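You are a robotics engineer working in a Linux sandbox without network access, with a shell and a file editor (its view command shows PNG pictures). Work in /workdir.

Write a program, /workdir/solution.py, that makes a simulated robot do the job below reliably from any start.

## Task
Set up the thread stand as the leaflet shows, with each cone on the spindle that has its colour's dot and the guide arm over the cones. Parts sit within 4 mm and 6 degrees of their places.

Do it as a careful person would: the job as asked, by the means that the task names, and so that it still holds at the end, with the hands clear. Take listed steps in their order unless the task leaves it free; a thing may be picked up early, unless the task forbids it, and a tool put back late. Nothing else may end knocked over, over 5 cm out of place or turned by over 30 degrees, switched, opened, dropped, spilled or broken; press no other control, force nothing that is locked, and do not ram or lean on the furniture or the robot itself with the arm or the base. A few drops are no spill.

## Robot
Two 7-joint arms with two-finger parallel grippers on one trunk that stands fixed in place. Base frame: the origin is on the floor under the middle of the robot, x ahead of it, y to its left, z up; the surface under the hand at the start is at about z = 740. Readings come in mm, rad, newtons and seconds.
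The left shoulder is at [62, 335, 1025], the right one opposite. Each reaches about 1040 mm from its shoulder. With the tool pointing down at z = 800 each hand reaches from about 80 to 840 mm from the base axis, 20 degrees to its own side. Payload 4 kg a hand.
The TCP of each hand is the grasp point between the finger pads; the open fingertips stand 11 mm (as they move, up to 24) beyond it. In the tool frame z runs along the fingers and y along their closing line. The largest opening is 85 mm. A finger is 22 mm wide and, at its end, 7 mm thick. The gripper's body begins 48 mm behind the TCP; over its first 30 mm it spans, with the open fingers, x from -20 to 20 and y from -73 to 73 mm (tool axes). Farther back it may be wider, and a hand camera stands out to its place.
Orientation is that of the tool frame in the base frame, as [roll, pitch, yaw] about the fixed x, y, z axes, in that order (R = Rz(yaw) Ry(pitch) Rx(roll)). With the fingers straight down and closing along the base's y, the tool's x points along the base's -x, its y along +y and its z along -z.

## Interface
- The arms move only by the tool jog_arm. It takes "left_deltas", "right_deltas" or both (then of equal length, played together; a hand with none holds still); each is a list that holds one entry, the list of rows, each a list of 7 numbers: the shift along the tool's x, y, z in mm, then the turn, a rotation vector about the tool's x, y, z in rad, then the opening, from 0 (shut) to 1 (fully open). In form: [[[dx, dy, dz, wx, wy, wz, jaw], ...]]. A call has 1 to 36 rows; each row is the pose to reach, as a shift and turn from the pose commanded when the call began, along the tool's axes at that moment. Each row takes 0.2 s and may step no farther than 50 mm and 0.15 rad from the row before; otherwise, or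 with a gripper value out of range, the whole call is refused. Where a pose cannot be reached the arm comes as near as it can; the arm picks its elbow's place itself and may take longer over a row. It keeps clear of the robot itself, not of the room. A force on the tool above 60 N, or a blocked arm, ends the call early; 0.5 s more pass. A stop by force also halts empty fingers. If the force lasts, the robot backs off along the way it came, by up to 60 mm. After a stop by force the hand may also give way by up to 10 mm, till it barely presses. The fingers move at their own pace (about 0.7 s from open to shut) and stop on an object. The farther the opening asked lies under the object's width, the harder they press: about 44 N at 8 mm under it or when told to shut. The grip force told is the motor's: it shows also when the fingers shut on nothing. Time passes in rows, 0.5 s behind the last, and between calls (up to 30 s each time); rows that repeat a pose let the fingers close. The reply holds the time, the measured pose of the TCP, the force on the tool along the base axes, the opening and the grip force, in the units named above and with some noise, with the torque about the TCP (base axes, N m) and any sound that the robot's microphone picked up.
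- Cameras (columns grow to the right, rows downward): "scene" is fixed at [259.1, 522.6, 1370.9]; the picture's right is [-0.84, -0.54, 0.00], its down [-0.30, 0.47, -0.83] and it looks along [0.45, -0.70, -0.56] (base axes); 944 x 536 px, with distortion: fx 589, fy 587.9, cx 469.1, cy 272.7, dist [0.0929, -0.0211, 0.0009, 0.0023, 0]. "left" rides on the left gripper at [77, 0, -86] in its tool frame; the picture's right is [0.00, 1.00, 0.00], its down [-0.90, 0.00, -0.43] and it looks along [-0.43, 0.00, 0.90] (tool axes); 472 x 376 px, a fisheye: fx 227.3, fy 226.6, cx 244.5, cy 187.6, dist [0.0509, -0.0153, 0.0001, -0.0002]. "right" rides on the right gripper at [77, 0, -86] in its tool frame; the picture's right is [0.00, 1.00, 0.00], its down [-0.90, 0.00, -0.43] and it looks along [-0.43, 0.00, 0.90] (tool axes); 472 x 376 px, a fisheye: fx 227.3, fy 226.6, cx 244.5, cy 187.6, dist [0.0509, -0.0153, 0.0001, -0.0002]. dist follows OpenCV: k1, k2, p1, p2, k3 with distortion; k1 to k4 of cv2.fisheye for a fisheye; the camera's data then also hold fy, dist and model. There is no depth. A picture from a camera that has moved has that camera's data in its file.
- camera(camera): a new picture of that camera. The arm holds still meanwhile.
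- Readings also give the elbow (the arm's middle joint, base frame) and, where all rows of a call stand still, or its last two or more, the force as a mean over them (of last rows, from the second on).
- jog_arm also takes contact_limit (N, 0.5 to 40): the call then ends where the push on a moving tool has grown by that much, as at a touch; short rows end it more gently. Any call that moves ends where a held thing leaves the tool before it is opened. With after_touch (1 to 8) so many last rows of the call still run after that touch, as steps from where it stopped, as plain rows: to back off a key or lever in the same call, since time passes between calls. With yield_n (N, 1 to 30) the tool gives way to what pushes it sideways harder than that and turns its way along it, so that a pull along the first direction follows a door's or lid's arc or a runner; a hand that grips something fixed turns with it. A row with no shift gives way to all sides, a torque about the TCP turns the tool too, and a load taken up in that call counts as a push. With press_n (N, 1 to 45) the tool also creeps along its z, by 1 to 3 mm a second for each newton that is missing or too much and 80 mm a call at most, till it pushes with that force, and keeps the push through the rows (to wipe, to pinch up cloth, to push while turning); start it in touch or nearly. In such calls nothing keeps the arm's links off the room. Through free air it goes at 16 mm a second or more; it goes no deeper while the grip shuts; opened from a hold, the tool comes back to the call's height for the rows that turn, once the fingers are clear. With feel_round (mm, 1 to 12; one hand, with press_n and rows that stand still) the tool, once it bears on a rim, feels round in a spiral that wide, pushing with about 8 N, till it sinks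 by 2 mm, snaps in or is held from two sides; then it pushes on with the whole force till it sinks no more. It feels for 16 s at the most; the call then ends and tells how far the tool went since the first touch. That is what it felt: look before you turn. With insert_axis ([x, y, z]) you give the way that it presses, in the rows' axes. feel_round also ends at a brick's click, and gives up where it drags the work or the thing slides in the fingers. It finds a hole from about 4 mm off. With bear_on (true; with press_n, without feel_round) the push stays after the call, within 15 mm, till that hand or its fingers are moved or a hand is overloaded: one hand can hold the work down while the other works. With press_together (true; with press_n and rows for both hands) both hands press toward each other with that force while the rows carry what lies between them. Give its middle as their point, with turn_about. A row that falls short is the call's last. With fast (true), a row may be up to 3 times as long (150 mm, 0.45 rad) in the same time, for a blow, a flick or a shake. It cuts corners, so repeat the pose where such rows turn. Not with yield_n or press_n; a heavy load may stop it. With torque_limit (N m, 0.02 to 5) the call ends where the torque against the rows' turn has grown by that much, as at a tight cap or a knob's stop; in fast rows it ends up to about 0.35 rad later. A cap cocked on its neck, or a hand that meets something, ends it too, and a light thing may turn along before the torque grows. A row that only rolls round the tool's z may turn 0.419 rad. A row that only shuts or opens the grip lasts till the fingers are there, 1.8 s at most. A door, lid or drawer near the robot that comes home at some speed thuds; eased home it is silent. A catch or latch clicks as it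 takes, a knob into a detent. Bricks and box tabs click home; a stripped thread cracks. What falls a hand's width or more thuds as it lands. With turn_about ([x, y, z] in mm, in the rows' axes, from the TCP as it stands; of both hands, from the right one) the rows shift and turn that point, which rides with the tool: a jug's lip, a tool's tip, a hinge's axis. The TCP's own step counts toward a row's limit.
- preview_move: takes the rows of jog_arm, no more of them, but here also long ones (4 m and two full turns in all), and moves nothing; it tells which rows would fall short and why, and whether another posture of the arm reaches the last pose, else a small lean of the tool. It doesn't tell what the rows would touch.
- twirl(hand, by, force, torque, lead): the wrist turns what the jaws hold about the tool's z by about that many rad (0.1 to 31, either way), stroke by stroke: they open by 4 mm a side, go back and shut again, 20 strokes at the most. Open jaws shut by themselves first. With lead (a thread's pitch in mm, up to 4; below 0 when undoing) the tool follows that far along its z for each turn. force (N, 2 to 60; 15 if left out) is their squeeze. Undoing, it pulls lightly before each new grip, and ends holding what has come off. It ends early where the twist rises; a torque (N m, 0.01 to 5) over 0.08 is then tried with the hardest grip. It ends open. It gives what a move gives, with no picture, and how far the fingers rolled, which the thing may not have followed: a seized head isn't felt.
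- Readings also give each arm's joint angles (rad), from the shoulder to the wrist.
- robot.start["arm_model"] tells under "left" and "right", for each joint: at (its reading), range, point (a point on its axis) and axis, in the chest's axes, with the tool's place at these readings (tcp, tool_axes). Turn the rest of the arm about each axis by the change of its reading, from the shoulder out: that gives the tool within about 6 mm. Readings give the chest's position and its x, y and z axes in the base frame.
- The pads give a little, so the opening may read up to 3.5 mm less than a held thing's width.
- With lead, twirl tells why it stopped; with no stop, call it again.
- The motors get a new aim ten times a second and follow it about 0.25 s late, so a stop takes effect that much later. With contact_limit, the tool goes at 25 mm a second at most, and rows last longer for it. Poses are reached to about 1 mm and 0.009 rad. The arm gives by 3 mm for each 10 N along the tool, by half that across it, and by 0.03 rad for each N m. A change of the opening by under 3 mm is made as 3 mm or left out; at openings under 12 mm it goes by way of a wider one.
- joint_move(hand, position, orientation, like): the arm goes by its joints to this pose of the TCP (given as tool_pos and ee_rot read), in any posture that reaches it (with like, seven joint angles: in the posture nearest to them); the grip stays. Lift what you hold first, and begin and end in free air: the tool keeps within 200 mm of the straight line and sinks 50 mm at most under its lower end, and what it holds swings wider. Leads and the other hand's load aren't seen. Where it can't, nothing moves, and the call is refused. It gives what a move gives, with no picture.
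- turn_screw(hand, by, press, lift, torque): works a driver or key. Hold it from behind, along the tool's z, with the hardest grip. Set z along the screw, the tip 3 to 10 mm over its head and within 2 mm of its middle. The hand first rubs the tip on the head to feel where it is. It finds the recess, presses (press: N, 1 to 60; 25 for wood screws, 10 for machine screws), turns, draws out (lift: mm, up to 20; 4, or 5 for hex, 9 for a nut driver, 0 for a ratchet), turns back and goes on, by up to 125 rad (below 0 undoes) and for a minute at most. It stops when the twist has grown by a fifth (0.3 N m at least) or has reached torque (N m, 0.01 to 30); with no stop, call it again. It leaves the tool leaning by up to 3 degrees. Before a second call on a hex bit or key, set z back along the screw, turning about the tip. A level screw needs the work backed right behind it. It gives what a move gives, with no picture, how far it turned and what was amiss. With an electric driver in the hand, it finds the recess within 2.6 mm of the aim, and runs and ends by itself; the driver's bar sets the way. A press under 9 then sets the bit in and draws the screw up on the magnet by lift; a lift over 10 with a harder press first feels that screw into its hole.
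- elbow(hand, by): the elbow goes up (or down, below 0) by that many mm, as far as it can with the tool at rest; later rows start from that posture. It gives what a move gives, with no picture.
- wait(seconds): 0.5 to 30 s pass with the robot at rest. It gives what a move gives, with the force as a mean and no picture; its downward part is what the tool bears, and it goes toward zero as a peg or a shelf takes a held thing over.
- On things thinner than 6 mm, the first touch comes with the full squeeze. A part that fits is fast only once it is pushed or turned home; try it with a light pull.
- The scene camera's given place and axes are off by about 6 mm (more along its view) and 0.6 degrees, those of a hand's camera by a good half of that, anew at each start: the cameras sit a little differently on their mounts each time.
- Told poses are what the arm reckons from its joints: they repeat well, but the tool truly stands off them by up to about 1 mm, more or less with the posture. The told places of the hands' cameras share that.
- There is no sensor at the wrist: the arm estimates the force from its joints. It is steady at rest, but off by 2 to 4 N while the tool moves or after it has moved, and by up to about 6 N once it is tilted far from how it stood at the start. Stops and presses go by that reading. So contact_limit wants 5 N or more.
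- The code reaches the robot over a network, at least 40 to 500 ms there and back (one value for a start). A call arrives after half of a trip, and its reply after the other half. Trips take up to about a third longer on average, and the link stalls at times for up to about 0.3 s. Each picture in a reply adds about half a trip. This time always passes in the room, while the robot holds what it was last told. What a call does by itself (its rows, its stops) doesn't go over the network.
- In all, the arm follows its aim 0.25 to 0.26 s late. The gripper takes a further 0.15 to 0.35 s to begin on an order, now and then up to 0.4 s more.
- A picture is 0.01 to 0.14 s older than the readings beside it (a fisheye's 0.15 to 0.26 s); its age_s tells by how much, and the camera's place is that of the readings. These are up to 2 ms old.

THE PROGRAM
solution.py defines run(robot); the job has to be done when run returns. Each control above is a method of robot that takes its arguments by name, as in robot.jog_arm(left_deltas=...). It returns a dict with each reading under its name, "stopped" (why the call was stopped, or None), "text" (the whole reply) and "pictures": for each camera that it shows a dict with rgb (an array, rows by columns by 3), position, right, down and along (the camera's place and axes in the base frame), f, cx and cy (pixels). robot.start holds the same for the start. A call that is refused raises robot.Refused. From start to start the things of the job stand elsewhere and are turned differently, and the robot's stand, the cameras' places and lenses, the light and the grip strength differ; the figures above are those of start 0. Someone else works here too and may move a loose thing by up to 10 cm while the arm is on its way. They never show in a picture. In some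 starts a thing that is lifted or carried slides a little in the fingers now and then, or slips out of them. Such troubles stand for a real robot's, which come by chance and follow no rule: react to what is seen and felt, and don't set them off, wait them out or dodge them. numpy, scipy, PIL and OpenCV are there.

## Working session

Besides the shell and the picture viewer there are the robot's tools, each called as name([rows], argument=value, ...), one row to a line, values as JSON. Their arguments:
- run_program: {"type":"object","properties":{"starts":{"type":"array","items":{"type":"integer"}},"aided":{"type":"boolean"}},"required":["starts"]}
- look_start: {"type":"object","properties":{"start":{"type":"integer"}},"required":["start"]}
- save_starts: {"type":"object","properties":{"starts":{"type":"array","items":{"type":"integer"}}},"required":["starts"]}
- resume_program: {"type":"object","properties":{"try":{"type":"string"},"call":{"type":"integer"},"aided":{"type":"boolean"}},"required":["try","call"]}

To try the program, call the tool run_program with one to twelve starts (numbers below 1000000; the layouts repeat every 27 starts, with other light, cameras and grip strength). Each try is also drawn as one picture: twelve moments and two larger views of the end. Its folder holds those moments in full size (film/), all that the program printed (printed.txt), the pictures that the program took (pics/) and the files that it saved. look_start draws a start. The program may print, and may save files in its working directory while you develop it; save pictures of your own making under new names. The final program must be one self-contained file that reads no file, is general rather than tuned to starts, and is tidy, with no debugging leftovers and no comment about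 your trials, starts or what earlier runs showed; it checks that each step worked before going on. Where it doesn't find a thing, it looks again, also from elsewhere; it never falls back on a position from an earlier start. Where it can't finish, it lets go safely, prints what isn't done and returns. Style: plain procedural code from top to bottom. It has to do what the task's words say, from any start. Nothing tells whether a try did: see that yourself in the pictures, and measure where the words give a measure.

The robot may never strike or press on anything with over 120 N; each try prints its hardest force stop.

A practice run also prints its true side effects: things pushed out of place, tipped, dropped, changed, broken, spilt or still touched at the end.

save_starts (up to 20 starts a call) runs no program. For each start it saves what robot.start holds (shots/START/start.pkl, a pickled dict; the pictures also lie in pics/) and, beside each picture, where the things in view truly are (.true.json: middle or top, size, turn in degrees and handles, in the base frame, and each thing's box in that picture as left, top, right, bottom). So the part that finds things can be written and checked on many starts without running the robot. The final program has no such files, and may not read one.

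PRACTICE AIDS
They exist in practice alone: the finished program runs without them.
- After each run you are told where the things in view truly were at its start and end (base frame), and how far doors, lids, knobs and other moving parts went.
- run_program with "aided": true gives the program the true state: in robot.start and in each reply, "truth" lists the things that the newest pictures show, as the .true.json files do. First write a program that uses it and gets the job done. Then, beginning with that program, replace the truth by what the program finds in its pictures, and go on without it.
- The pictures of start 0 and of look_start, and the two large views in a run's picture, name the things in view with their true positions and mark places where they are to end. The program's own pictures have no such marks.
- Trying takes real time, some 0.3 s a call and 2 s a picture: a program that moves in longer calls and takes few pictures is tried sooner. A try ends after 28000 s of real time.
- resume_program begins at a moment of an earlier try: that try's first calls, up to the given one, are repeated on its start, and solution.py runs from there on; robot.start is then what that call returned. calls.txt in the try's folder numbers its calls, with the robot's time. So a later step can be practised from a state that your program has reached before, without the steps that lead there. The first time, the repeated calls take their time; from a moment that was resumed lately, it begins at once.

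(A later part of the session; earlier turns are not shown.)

```bash
cd /workdir && cat p6_steps.py
```

```text
# ---------------------------------------------------------------- taking a part


def look(robot, hand):
    """A picture that is trusted as it is, after a check that the loose things in it are still there."""
    view = photograph(robot, hand)
    view["slack"] = FIXED
    drop_vanished(view, things_about() + hand_and_load(hand)[1:])
    return view


def turned_over(dish):
    return dict(dish, p=to_world(dish, [0.0, 0.0, DISH_HEIGHT]), R=dish["R"] @ spin("x", 180))


def is_reversed(dish, view):
    """Whether a close view shows that a dish's hollow side is where its flat side was thought to be."""
    toward = view["p"] - middle_of(dish)
    facing = dish["R"][:, 2] @ toward / np.linalg.norm(toward)
    local, _, _, weights = match_edges(view, dish if facing > 0 else turned_over(dish), "marks", things_about(), 2.0)
    rim = weights[local[:, 2] == DISH_HEIGHT]
    if abs(facing) < 0.5 or len(rim) < 20:
        return False
    return rim.mean() < 0.25 if facing > 0 else rim.mean() > 0.6


def locate(robot, hand, thing):
    """Brings the pose of a resting thing up to date from a close picture, if the fingers don't hide it."""
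    count = len(WORLD["loose"])
    view = look(robot, hand)
    if len(WORLD["loose"]) < count:
        raise Trouble("something has been moved")
    [seen] = best_fit([dict(thing, slack=SEEN_ON_TABLE, was=thing)], [view], things_about())
    print("   locate", thing["kind"], seen["p"] - thing["p"], round(seen["fit"], 2), seen["shown"], len(WORLD["spy"].log) - 1, file=DBG)  # dbg
    if seen["shown"] < 20:
        return
    if seen["fit"] < 0.4:
        lose(thing)
        raise Trouble(f"the {thing['kind']} is not where it was")
    thing.update(p=np.r_[seen["p"][:2], thing["p"][2]], R=spin("z", turn_of(seen["R"] @ thing["R"].T)[2]) @ thing["R"])
    if thing["kind"] == "dish" and is_reversed(seen, view):
        thing.update(turned_over(thing))
        raise Trouble("a dish lies the other way up")


def pose_above(plan):
    """Where the hand waits over a thing, with its fingertips clear of it."""
    tips = lowest_of(dict(plan["take"], shape=hand_shape(plan["opening"])))
    return shifted(plan["take"], UP * max(highest_of(plan["thing"]) + 22.0 - tips, 30.0))


def still_holds(hand):
    load = ARMS[hand]["load"]
    return load is not None and measured(hand)["gap"] > load["gap"] - 6.0


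def insist_on_hold(hand):
    if not still_holds(hand):
        raise Trouble("the held thing left the tool")


def load_guess(hand, swing=0.0):
    """The load as a thing to be fitted: it may have slid between the pads, or swung about them."""
    now = measured(hand)
    held, pads = carried(now, ARMS[hand]["load"]), to_world(now, [0.0, 0.0, finger_tip(now["gap"]) - 8.0])
    turn = turned(swing * now["R"][:, 1])
    pivot = {"p": pads, "R": spin("z", now["heading"])}
    return dict(held, p=pads + turn @ (held["p"] - pads), R=turn @ held["R"], slack=SEEN_IN_HAND, pivot=pivot)


def note_hold(hand, held):
    seen, load = hold_of(measured(hand), held), ARMS[hand]["load"]
    print("   hold", seen["p"] - load["p"], turn_of(seen["R"] @ load["R"].T), round(held["fit"], 2), held["shown"], measured(hand)["gap"], len(WORLD["spy"].log) - 1, file=DBG)  # dbg
    load.update(p=seen["p"], R=seen["R"])


def see_load(robot, hand):
    """Takes a picture and learns from it how the load sits in the fingers."""
    view, best = look(robot, hand), None
    insist_on_hold(hand)
    for swing in (0.0, 6.0, -6.0, 14.0, -14.0):
        [held] = best_fit([load_guess(hand, swing)], [view], things_about())
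        if best is None or held["fit"] > best["fit"] + 0.06:
            best = held
        if best["fit"] > 0.75:
            break
    if best["fit"] < 0.5:
        raise Trouble(f"the {best['kind']} has shifted in the fingers")
    note_hold(hand, best)
    return view


def come_down(robot, plan, short):
    """Goes over a thing, looks at it, and lowers the hand to some mm short of where it takes it."""
    hand, thing, arm = plan["hand"], plan["thing"], ARMS[plan["hand"]]
    travel(robot, hand, pose_above(plan), plan["opening"], margin=25.0)
    locate(robot, hand, thing)
    pose = grasp_pose(hand, thing, plan["way"])
    if np.linalg.norm(pose["p"] - plan["take"]["p"]) > 8.0:
        raise Trouble(f"the {thing['kind']} has been moved a little")
    over = shifted(pose, UP * (arm["p"][2] - pose["p"][2]))
    path = sweep(arm, over, 4.0, 1.5, False) + sweep(over, shifted(pose, short * UP), 5.0, ease=False)
    insist(follow(robot, hand, path, rest=2, contact_limit=7.0))


def take(robot, plan):
    """Picks a thing up from where it rests and learns how it sits in the fingers."""
    hand, thing = plan["hand"], plan["thing"]
    arm, width = ARMS[hand], plan["way"]["width"]
    come_down(robot, plan, 4.0)
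    locate(robot, hand, thing)
    pose, now = grasp_pose(hand, thing, plan["way"]), measured(hand)
    if np.linalg.norm((pose["p"] - now["p"])[:2]) > 6.0:
        raise Trouble(f"the {thing['kind']} has been moved a little")
    goal = dict(pose, p=arm["p"] + pose["p"] - now["p"])
    insist(follow(robot, hand, sweep(arm, goal, 2.0, 1.0, False), contact_limit=7.0))
    insist(set_opening(robot, hand, max(width - 14.0, 0.0)))
    now = measured(hand)
    print("   gap", now["gap"], WORLD["reply"][hand + "_gripper_force"], now["p"] - pose["p"], WORLD["reply"][hand + "_contact_force"], file=DBG)  # dbg
    lose(thing)
    if not width - 6.0 < now["gap"] < width + 6.0:
        raise Trouble(f"the fingers did not close on the {thing['kind']}")
    load, planned = hold_of(now, thing), hold_of(pose, thing)
    arm["load"] = dict(planned, p=np.r_[load["p"][0], planned["p"][1], load["p"][2]], gap=now["gap"], home=pose)
    insist(nudge(robot, hand, 12.0 * UP, rest=2, step=6.0))
    see_load(robot, hand)


def draw_up(robot, hand, height):
    arm = ARMS[hand]
    path = joined([arm] + bowed(hand, sweep(arm, shifted(arm, UP * height), 20.0), 0.0))
    if height > 80.0 and not keeps_apart(hand, [arm] + path, measured(hand)["gap"], None):
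        return draw_up(robot, hand, height - 20.0)
    return follow(robot, hand, path, rest=2)


def let_go(robot, hand, opening):
    """Opens the fingers and draws the hand up clear of what it held, whose pose it returns."""
    arm = ARMS[hand]
    thing = carried(measured(hand), arm["load"])
    del thing["was"]
    arm["load"], WORLD["lost_at"] = None, thing["p"]
    set_opening(robot, hand, opening)
    tops = [highest_of(t) for t in things_about() + [thing] if np.linalg.norm((t["p"] - thing["p"])[:2]) < 30]
    tips = lowest_of(dict(measured(hand), shape=hand_shape(opening)))
    draw_up(robot, hand, max(max(tops) + 25.0 - tips, 30.0))
    return thing


def put_down(robot, hand, pose, opening, floor=TABLE):
    """Sets the load down, with the tool at about a pose. Returns how it then rests."""
    pose = shifted(pose, UP * (floor - lowest_of(carried(pose, ARMS[hand]["load"]))))
    travel(robot, hand, shifted(pose, 25.0 * UP), margin=15.0)
    nudge(robot, hand, -26.0 * UP, rest=2, step=2.5, contact_limit=6.0)
    insist_on_hold(hand)
    return let_go(robot, hand, opening)


def relay(robot, plan):
    """Lays the held part down at a better place and finds it there."""
    hand, goal = plan["hand"], plan["goal"]
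    load = ARMS[hand]["load"]
    left = put_down(robot, hand, tool_for(hand, load, goal["p"], nearest_turn(goal, carried(plan["leave"], load))), plan["release"])
    left.update(p=np.r_[left["p"][:2], goal["p"][2]], R=nearest_turn(goal, left))
    WORLD["loose"].append(left)
    locate(robot, hand, left)


def drag(robot, plan):
    """Presses the shut fingers on a thing and draws it over the table."""
    hand = plan["hand"]
    print("   drag", plan["thing"]["kind"], plan["shift"], hand, round(plan["cost"], 1), len(WORLD["spy"].log))  # dbg
    make_room(robot, hand)
    come_down(robot, plan, 8.0)
    down = (ARMS[hand]["R"].T @ -UP).tolist()
    nudge(robot, hand, -13.0 * UP, step=1.5, contact_limit=6.0)
    follow(robot, hand, [shifted(ARMS[hand], 0.0)] * 3 + sweep(ARMS[hand], shifted(ARMS[hand], plan["shift"]), 4.0), press_n=8.0, insert_axis=down)
    lose(plan["thing"])
    draw_up(robot, hand, 60.0)


# ---------------------------------------------------------------- checking the stand

ORDER = ["dish"] * 3 + ["holder"] * 3 + ["cone"] * 3 + ["mast", "guide"]
VIEWING_TURNS = itertools.cycle([(50, -50), (0, 95, -95), (25, -70), (70, -25)])


def parts_to_go():
    """The kinds that the stand still lacks, in the leaflet's order."""
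    kinds = list(ORDER)
    for part in WORLD["placed"]:
        kinds.remove(part["kind"])
    return kinds


def free_seats(kind):
    taken = [part["slot"] for part in WORLD["placed"] if part["kind"] == kind]
    return [seat_of(kind, slot) for slot in (1, 0, 2)[: ORDER.count(kind)] if slot not in taken]


def stand_guess():
    """The stand, level on the table, as a thing to be fitted."""
    stand = WORLD["stand"]
    level = spin("z", np.degrees(np.arctan2(stand["R"][1, 0], stand["R"][0, 0])))
    return dict(stand, p=np.r_[stand["p"][:2], TABLE], R=level, slack=SEEN_STAND, was=stand)


def part_guess(part):
    """A part on its seat as a thing to be fitted. The mast may lean in its socket."""
    seat = seat_of(part["kind"], part["slot"])
    guess = dict(part, p=seat["p"], R=nearest_turn(seat, part), slack=SEEN_ON_STAND, was=part)
    if part["kind"] == "mast":
        guess.update(slack=SEEN_IN_SOCKET, pivot=dict(seat, p=seat["p"] - 85.0 * UP))
    return guess


def move_stand(seen):
    """Gives the stand, and the parts on it, the pose in which it was seen."""
    stand = WORLD["stand"]
    print("   stand", seen["p"] - stand["p"], turn_of(seen["R"] @ stand["R"].T)[2].round(2), round(seen["fit"], 2), seen["shown"], file=DBG)  # dbg
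    for part in WORLD["placed"] + WORLD["unsure"]:
        part.update(p=to_world(seen, to_local(stand, part["p"])), R=seen["R"] @ stand["R"].T @ part["R"])
    stand.update(p=seen["p"], R=seen["R"])


def see_stand(views, blockers=()):
    """Fits the stand to some views. Returns False if they show that it is not in its place."""
    [seen] = best_fit([stand_guess()], views, things_about() + list(blockers))
    if seen["fit"] > 0.6 and seen["shown"] > 70:
        move_stand(seen)
    return seen["fit"] > 0.6 or seen["shown"] < 25


def holder_shows(holder, views):
    """Whether a warm white holder covers its blue-grey dish; None if the views can't tell."""
    spots = to_world(holder, lathe([(10, 0), (16, 0), (22, 1), (27.5, 7)], sides=24))
    blockers = [part for part in WORLD["placed"] if part["slot"] != holder["slot"]]
    contrasts = []
    for view in views:
        seen, maps = spots[in_sight(view, spots, blockers)], view["maps"]
        warmth = pick(maps["red"] - maps["blue"] + 0.05 * np.log(maps["light"] + 0.02), project(view, seen))
        covered, bare = warmth[hidden_by(holder, view["p"], seen, -2.0)], warmth[~hidden_by(holder, view["p"], seen, 2.0)]
        if min(len(covered), len(bare)) > 8:
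            contrasts.append(np.median(covered) - np.median(bare))
    return bool(np.mean(contrasts) > 0.04) if contrasts else None


def socket_is_dark(views):
    """Whether the views look into the empty socket."""
    blockers = [part for part in WORLD["placed"] if part["kind"] != "mast"]
    spots = [to_world(WORLD["stand"], lathe([(radius, SOCKET_TOP)], 0.0, SOCKET_Y, 8)) for radius in (3.0, 10.5)]
    hole, rim = (tone_at(views, "light", points, blockers) for points in spots)
    return hole < 0.52 * rim


def is_seated(part, views):
    """Whether the views show a part on its seat; None if they can't tell."""
    if part["kind"] == "holder":
        return holder_shows(part, views)
    guess = part_guess(part)
    [seen] = best_fit([guess], views, things_about())
    print("   seen", part["kind"], to_local(WORLD["stand"], seen["p"]), turn_of(WORLD["stand"]["R"].T @ nearest_turn(seen, WORLD["stand"])), round(seen["fit"], 2), seen["shown"], len(WORLD["spy"].log) - 1, file=DBG)  # dbg
    if seen["shown"] < 40:
        return None
    if part["kind"] == "cone":
        others = [t for t in things_about() if t is not part]
        thread = tone_at(views, part["tone"], to_world(part, lathe([(16, 50), (15, 80)], sides=8)), others)
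        print("   tone", thread, file=DBG)  # dbg
        if thread < 0.4:
            return False
    if part["kind"] == "mast" and socket_is_dark(views):
        return False
    if seen["fit"] < 0.55 or np.linalg.norm(seen["p"] - guess["p"]) > 6.0:
        return False
    if part["kind"] not in ROUND:
        part.update(p=seen["p"], R=seen["R"])
    return True


def view_stand(robot):
    """Pictures of the stand, each time from other sides, and its place, from the whole table if need be."""
    stand = WORLD["stand"]
    views = views_of(robot, stand["p"], next(VIEWING_TURNS), 330.0 if len(parts_to_go()) < 3 else 260.0)
    if not (views and see_stand(views)):
        views += sweep_table(robot)
        for found in find("stand", "plain", views, WORLD["loose"]):
            ways = (found["R"], found["R"] @ spin("z", 180))
            move_stand(dict(found, R=max(ways, key=lambda R: np.trace(R.T @ stand["R"]))))
        if not see_stand(views):
            raise Trouble("the stand is not to be seen")
    return views


def topmost_parts():
    """The placed parts that nothing covers, or may cover."""
    tops = {(part["kind"] in ROUND, part["slot"]): part for part in WORLD["placed"] + WORLD["unsure"]}
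    return [part for part in WORLD["placed"] if any(part is top for top in tops.values())]


def inspect_stand(robot):
    """Brings the list of placed parts up to date. A part is struck off only if a second look agrees."""
    views = view_stand(robot)
    for seat in WORLD["unsure"]:
        if any((kind, tone) == (seat["kind"], seat["tone"]) for kind, tone, _ in missed_parts()) and is_seated(seat, views):
            print(f"The missed {seat['kind']} is on its seat.")
            WORLD.update(placed=WORLD["placed"] + [seat], unsure=[])
    absent = [part for part in topmost_parts() if is_seated(part, views) is False]
    if absent:
        views = view_stand(robot)
    for part in absent:
        if not is_seated(part, views):
            print(f"A {part['kind']} is not on its seat.")
            lose(part)
            WORLD["unsure"].append(part)
    WORLD["in_doubt"] = False


# ---------------------------------------------------------------- putting a part on the stand


def height_over(hand, seat):
    insist_on_hold(hand)
    return (carried(measured(hand), ARMS[hand]["load"])["p"] - seat["p"])[2]


def views_from_side(robot, hand, seat):
    """Pictures by the other hand of the place where a held mast or guide meets its seat."""
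    mouth = to_world(WORLD["stand"], [0.0, SOCKET_Y, SOCKET_TOP if seat["kind"] == "mast" else PLATE_TOP + 2 * MAST_HALF])
    points = mouth + np.outer((0, 15, 40, 70) if seat["kind"] == "mast" else (12, -5, -35, -80), UP)
    blockers = [measured(hand)] + [part for part in WORLD["placed"] if part["kind"] == "cone"]
    views, known = [], [ARMS[hand]["heading"]]
    for _ in range(2):
        view = look_across(robot, other_hand(hand), points, blockers, known)
        insist_on_hold(hand)
        if view is None:
            break
        views.append(dict(view, slack=SIDE_VIEW_SLACK))
        way = mouth - view["p"]
        known += [np.degrees(np.arctan2(way[1], way[0]))] * 2
    return views


def see_together(hand, views):
    """Fits the held part, the stand and the mast on it to pictures from several sides."""
    masts = [part for part in WORLD["placed"] if part["kind"] == "mast"]
    held, stand, *seen = best_fit([load_guess(hand), stand_guess()] + [part_guess(mast) for mast in masts], views, things_about())
    print("   together", len(views), [round(t["fit"], 2) for t in (held, stand, *seen)], [(t["p"] - t["was"]["p"]).round(1) for t in seen], [v["p"].round() for v in views], file=DBG)  # dbg
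    if min(thing["fit"] for thing in (held, stand, *seen)) > 0.45:
        note_hold(hand, held)
        move_stand(stand)
        for mast, fitted in zip(masts, seen):
            mast.update(p=fitted["p"], R=fitted["R"])


def line_up(robot, hand, seat):
    """Looks at the held part and the stand together and brings the one straight over the other."""
    kind, load = seat["kind"], ARMS[hand]["load"]
    for count in range(3):
        views = views_from_side(robot, hand, seat) if count and kind not in ROUND else []
        views.append(see_load(robot, hand))
        if not see_stand(views[-1:], hand_and_load(hand)[1:]):
            WORLD["in_doubt"] = True
            raise Trouble("the stand is not where it was")
        if len(views) > 1:
            see_together(hand, views)
        seat, now = seat_of(kind, seat["slot"]), measured(hand)
        height = SEATS[kind][1] + (4.0 if len(views) > 1 else 7.0)
        pose = tool_for(hand, load, seat["p"] + height * seat["R"][:, 2], nearest_turn(seat, carried(now, load)))
        error = max(np.linalg.norm((pose["p"] - now["p"])[:2]), np.linalg.norm(turn_of(pose["R"] @ now["R"].T)))
        mouth = to_local(pose, to_world(carried(pose, load), [0, 0, 0]) - (kind == "mast") * MAST_HALF * UP)
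        settle_at(robot, hand, pose, mouth)
        print("   lined", round(error, 2), to_world(pose, mouth) - to_world(measured(hand), mouth), turn_of(pose["R"] @ measured(hand)["R"].T), file=DBG)  # dbg
        if error < 3.0 if kind in ROUND else count and error < 8.0:
            break
    return seat


def lower_onto(robot, hand, seat, force):
    """Lowers the load toward its seat, slowly where it may touch, till it meets a force."""
    arm, gone, poses = ARMS[hand], 0.0, []
    depth = height_over(hand, seat) - {"dish": 2.0, "holder": 0.5, "cone": 0.0, "mast": -3.0, "guide": -7.0}[seat["kind"]]
    while gone < depth:
        gone = min(gone + (2.0 if gone < 18.0 or gone > depth - 10.0 else 5.0), depth)
        poses.append(shifted(arm, -gone * seat["R"][:, 2]))
    follow(robot, hand, poses, rest=2, contact_limit=force)
    print("   lowered", height_over(hand, seat).round(2), WORLD["reply"][hand + "_contact_force"], file=DBG)  # dbg


def feel_for_hole(robot, hand, seat):
    """Rubs the load round on the rim that it has met, till it sinks in."""
    down = ARMS[hand]["R"].T @ -seat["R"][:, 2]
    follow(robot, hand, [shifted(ARMS[hand], 0.0)], rest=0, press_n=8.0, feel_round=4.0, insert_axis=down.tolist())
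    ARMS[hand]["p"] = measured(hand)["p"]
    print("   felt", seat["kind"], height_over(hand, seat).round(1), len(WORLD["spy"].log) - 1)  # dbg


def put_on(robot, plan):
    """Puts the held part on its seat and checks that it is there."""
    hand, kind = plan["hand"], plan["thing"]["kind"]
    load, seat, entry = ARMS[hand]["load"], seat_of(kind, plan["goal"]["slot"]), SEATS[kind][1]
    travel(robot, hand, tool_for(hand, load, seat["p"] + (entry + 9.0) * UP, nearest_turn(seat, carried(plan["leave"], load))), margin=15.0)
    for _ in range(3):
        seat = line_up(robot, hand, seat)
        lower_onto(robot, hand, seat, 7.0)
        if kind != "guide" and abs(height_over(hand, seat) - entry) < 7.0:
            feel_for_hole(robot, hand, seat)
        if 3.5 < height_over(hand, seat) < entry - 7.0:
            lower_onto(robot, hand, seat, 12.0)
        if kind == "guide" and height_over(hand, seat) < -5.0:
            WORLD["in_doubt"] = True
            raise Trouble("the guide finds no mast to rest on")
        if height_over(hand, seat) < 7.0:
            break
        print("   touched at", round(height_over(hand, seat), 1), len(WORLD["spy"].log))  # dbg
        insist(nudge(robot, hand, UP * (entry + 12.0 - height_over(hand, seat)), rest=2, step=10.0))
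    else:
        WORLD["in_doubt"] = True
        raise Trouble(f"the {kind} does not go on")
    left = let_go(robot, hand, plan["release"])
    part = dict(seat, R=nearest_turn(seat, left))
    WORLD["placed"].append(part)
    WORLD["lost_at"] = None
    views = [look(robot, hand)]
    WORLD["in_doubt"] = not (see_stand(views) and is_seated(part, views))
    if WORLD["in_doubt"]: print("   doubt", kind, len(WORLD["spy"].log))  # dbg
    make_room(robot, hand)


# ---------------------------------------------------------------- the job


def whole_path(plan, bow):
    """The poses of a plan, from where the hand is now. None if there is no clear way."""
    hand, thing = plan["hand"], plan["thing"]
    above, lifted = pose_above(plan), shifted(plan["take"], 12.0 * UP)
    over = shifted(plan["leave"], UP * (SEATS[thing["kind"]][1] + 9.0 if "slot" in plan["goal"] else 25.0))
    others = [t for t in obstacles_for(hand) if t is not thing]
    there = route(hand, ARMS[hand], above, plan["opening"], None, obstacles_for(hand), 25.0, bow)
    onward = there and route(hand, lifted, over, plan["way"]["width"], plan["load"], others, 15.0, bow)
    return onward and there + sweep(above, plan["take"]) + onward + sweep(over, plan["leave"])


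def can_do(robot, plan):
    paths = (whole_path(plan, bow) for bow in BOWS[:2])
    return any(path and feasible(robot, plan["hand"], path) for path in paths)


def first_feasible(robot, plans):
    """The best plan that the arm can carry out, with the other hand taken out of its way."""
    for rank, plan in enumerate(sorted(plans, key=lambda plan: plan["cost"])[:10]):
        make_room(robot, plan["hand"])
        if can_do(robot, plan) or rank == 0 and park(robot, plan["hand"]) and can_do(robot, plan):
            return plan
    return None


def install_next(robot, kind):
    """Brings one more part of a kind to its place, or to where it can be taken for that."""
    things = [thing for thing in WORLD["loose"] if thing["kind"] == kind]
    things = [thing for thing in things if gap_to(thing, [WORLD["stand"]]) < 4.0] or things
    jobs = [(thing, seat) for thing in things for seat in [s for s in free_seats(kind) if s["tone"] == thing["tone"]][:1]]
    plans = [plan for thing, seat in jobs for plan in make_plans(thing, seat)]
    plan = first_feasible(robot, [plan for plan in plans if plan["cost"] < 7.0])
    if plan is None:
        plans = [plan for plan in plans if plan["cost"] >= 7.0]
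        plan = first_feasible(robot, plans + [plan for thing, seat in jobs for plan in relay_plans(thing, seat)])
    if plan is None:
        plan = first_feasible(robot, [plan for thing in things for plan in righting_plans(thing)])
    if plan is None:
        plans = [plan for thing in things for plan in drag_plans(thing)]
        if not plans:
            raise Trouble(f"there is no way to bring a {kind} to its place")
        return drag(robot, min(plans, key=lambda plan: plan["cost"]))
    print(kind, plan["thing"]["p"], plan["hand"], round(plan["cost"], 1), round(plan["take"]["heading"]), round(plan["leave"]["heading"]), plan["way"]["lean"], plan["way"]["spot"], "slot" in plan["goal"], len(WORLD["spy"].log), file=DBG)  # dbg
    take(robot, plan)
    WORLD["failed"].append((kind, plan["hand"], plan["leave"]["R"]))
    (put_on if "slot" in plan["goal"] else relay)(robot, plan)
    WORLD["failed"].pop()


def leave_load(robot, hand):
    """Puts the load back where it was taken, else on a free spot, else lowers it till it rests."""
    load = ARMS[hand]["load"]
    attempt(make_room, robot, hand)
    home = middle_of(load["thing"])[:2]
    for spot, floor in [(home, lowest_of(load["thing"]))] + [(spot, TABLE) for spot in free_spots(load["thing"])]:
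        pose = pose_for(hand, load["home"]["p"] + np.r_[spot - home, 0.0], load["home"]["R"])
        if still_holds(hand) and strain(hand, pose["p"], pose["R"]) < 15.0:
            attempt(put_down, robot, hand, pose, load["gap"] + 14.0, floor)
    if still_holds(hand):
        height = lowest_of(carried(measured(hand), load)) - TABLE
        nudge(robot, hand, -(height + 2.0) * UP, step=5.0, contact_limit=6.0)


def free_hand(robot, hand):
    """After a setback: sets down what a hand still holds, opens it and draws it up."""
    arm = ARMS[hand]
    if still_holds(hand):
        leave_load(robot, hand)
    if arm["load"]:
        gone = carried(measured(hand), arm["load"])
        under = [seat for seat in free_seats(gone["kind"]) if np.linalg.norm((seat["p"] - gone["p"])[:2]) < 45.0]
        WORLD.update(lost_at=gone["p"], unsure=under, in_doubt=bool(under))
        arm["load"] = None
    gap = measured(hand)["gap"]
    if arm["opening"] < gap - 3.0:
        set_opening(robot, hand, min(gap + 10.0, 85.0))
    if arm["p"][2] < TABLE + 280.0:
        draw_up(robot, hand, min(TABLE + 290.0 - arm["p"][2], 120.0))


def next_step(robot):
    """Does the next thing that the job needs. Returns whether the job is done."""
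    if WORLD["heights"] is None:
        survey(robot)
    if WORLD["in_doubt"] or not parts_to_go():
        inspect_stand(robot)
    if not parts_to_go():
        return True
    kind = parts_to_go()[0]
    if missed_parts() and (WORLD["lost_at"] is not None or not any(t["kind"] == kind for t in WORLD["loose"])):
        search(robot)
    if not missed_parts():
        WORLD.update(unsure=[], lost_at=None)
    if not any(t["kind"] == kind for t in WORLD["loose"]):
        WORLD.update(unsure=free_seats(kind), in_doubt=True)
        raise Trouble(f"no {kind} is to be seen")
    install_next(robot, kind)
    return False


def attempt(action, robot, *arguments):
    """Runs an action and returns what it returns, or None after telling what went wrong."""
    try:
        return action(robot, *arguments)
    except (Trouble, robot.Refused) as trouble:
        print("Setback:", trouble)
        print("   at", len(WORLD["spy"].log), "placed", len(WORLD["placed"]))  # dbg
        return None


def run(robot):
    wake_up(robot)
    idle, most, done = 0, 0, False
    while not done and idle < 9:
        done = attempt(next_step, robot)
        if done is None:
            for hand in HANDS:
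                attempt(free_hand, robot, hand)
        idle = 0 if len(WORLD["placed"]) > most else idle + 1
        most = max(most, len(WORLD["placed"]))
    for hand in HANDS:
        attempt(make_room, robot, hand)
    print("The stand is set up." if done else "Not done: " + ", ".join(parts_to_go() or ["the last check"]))
```

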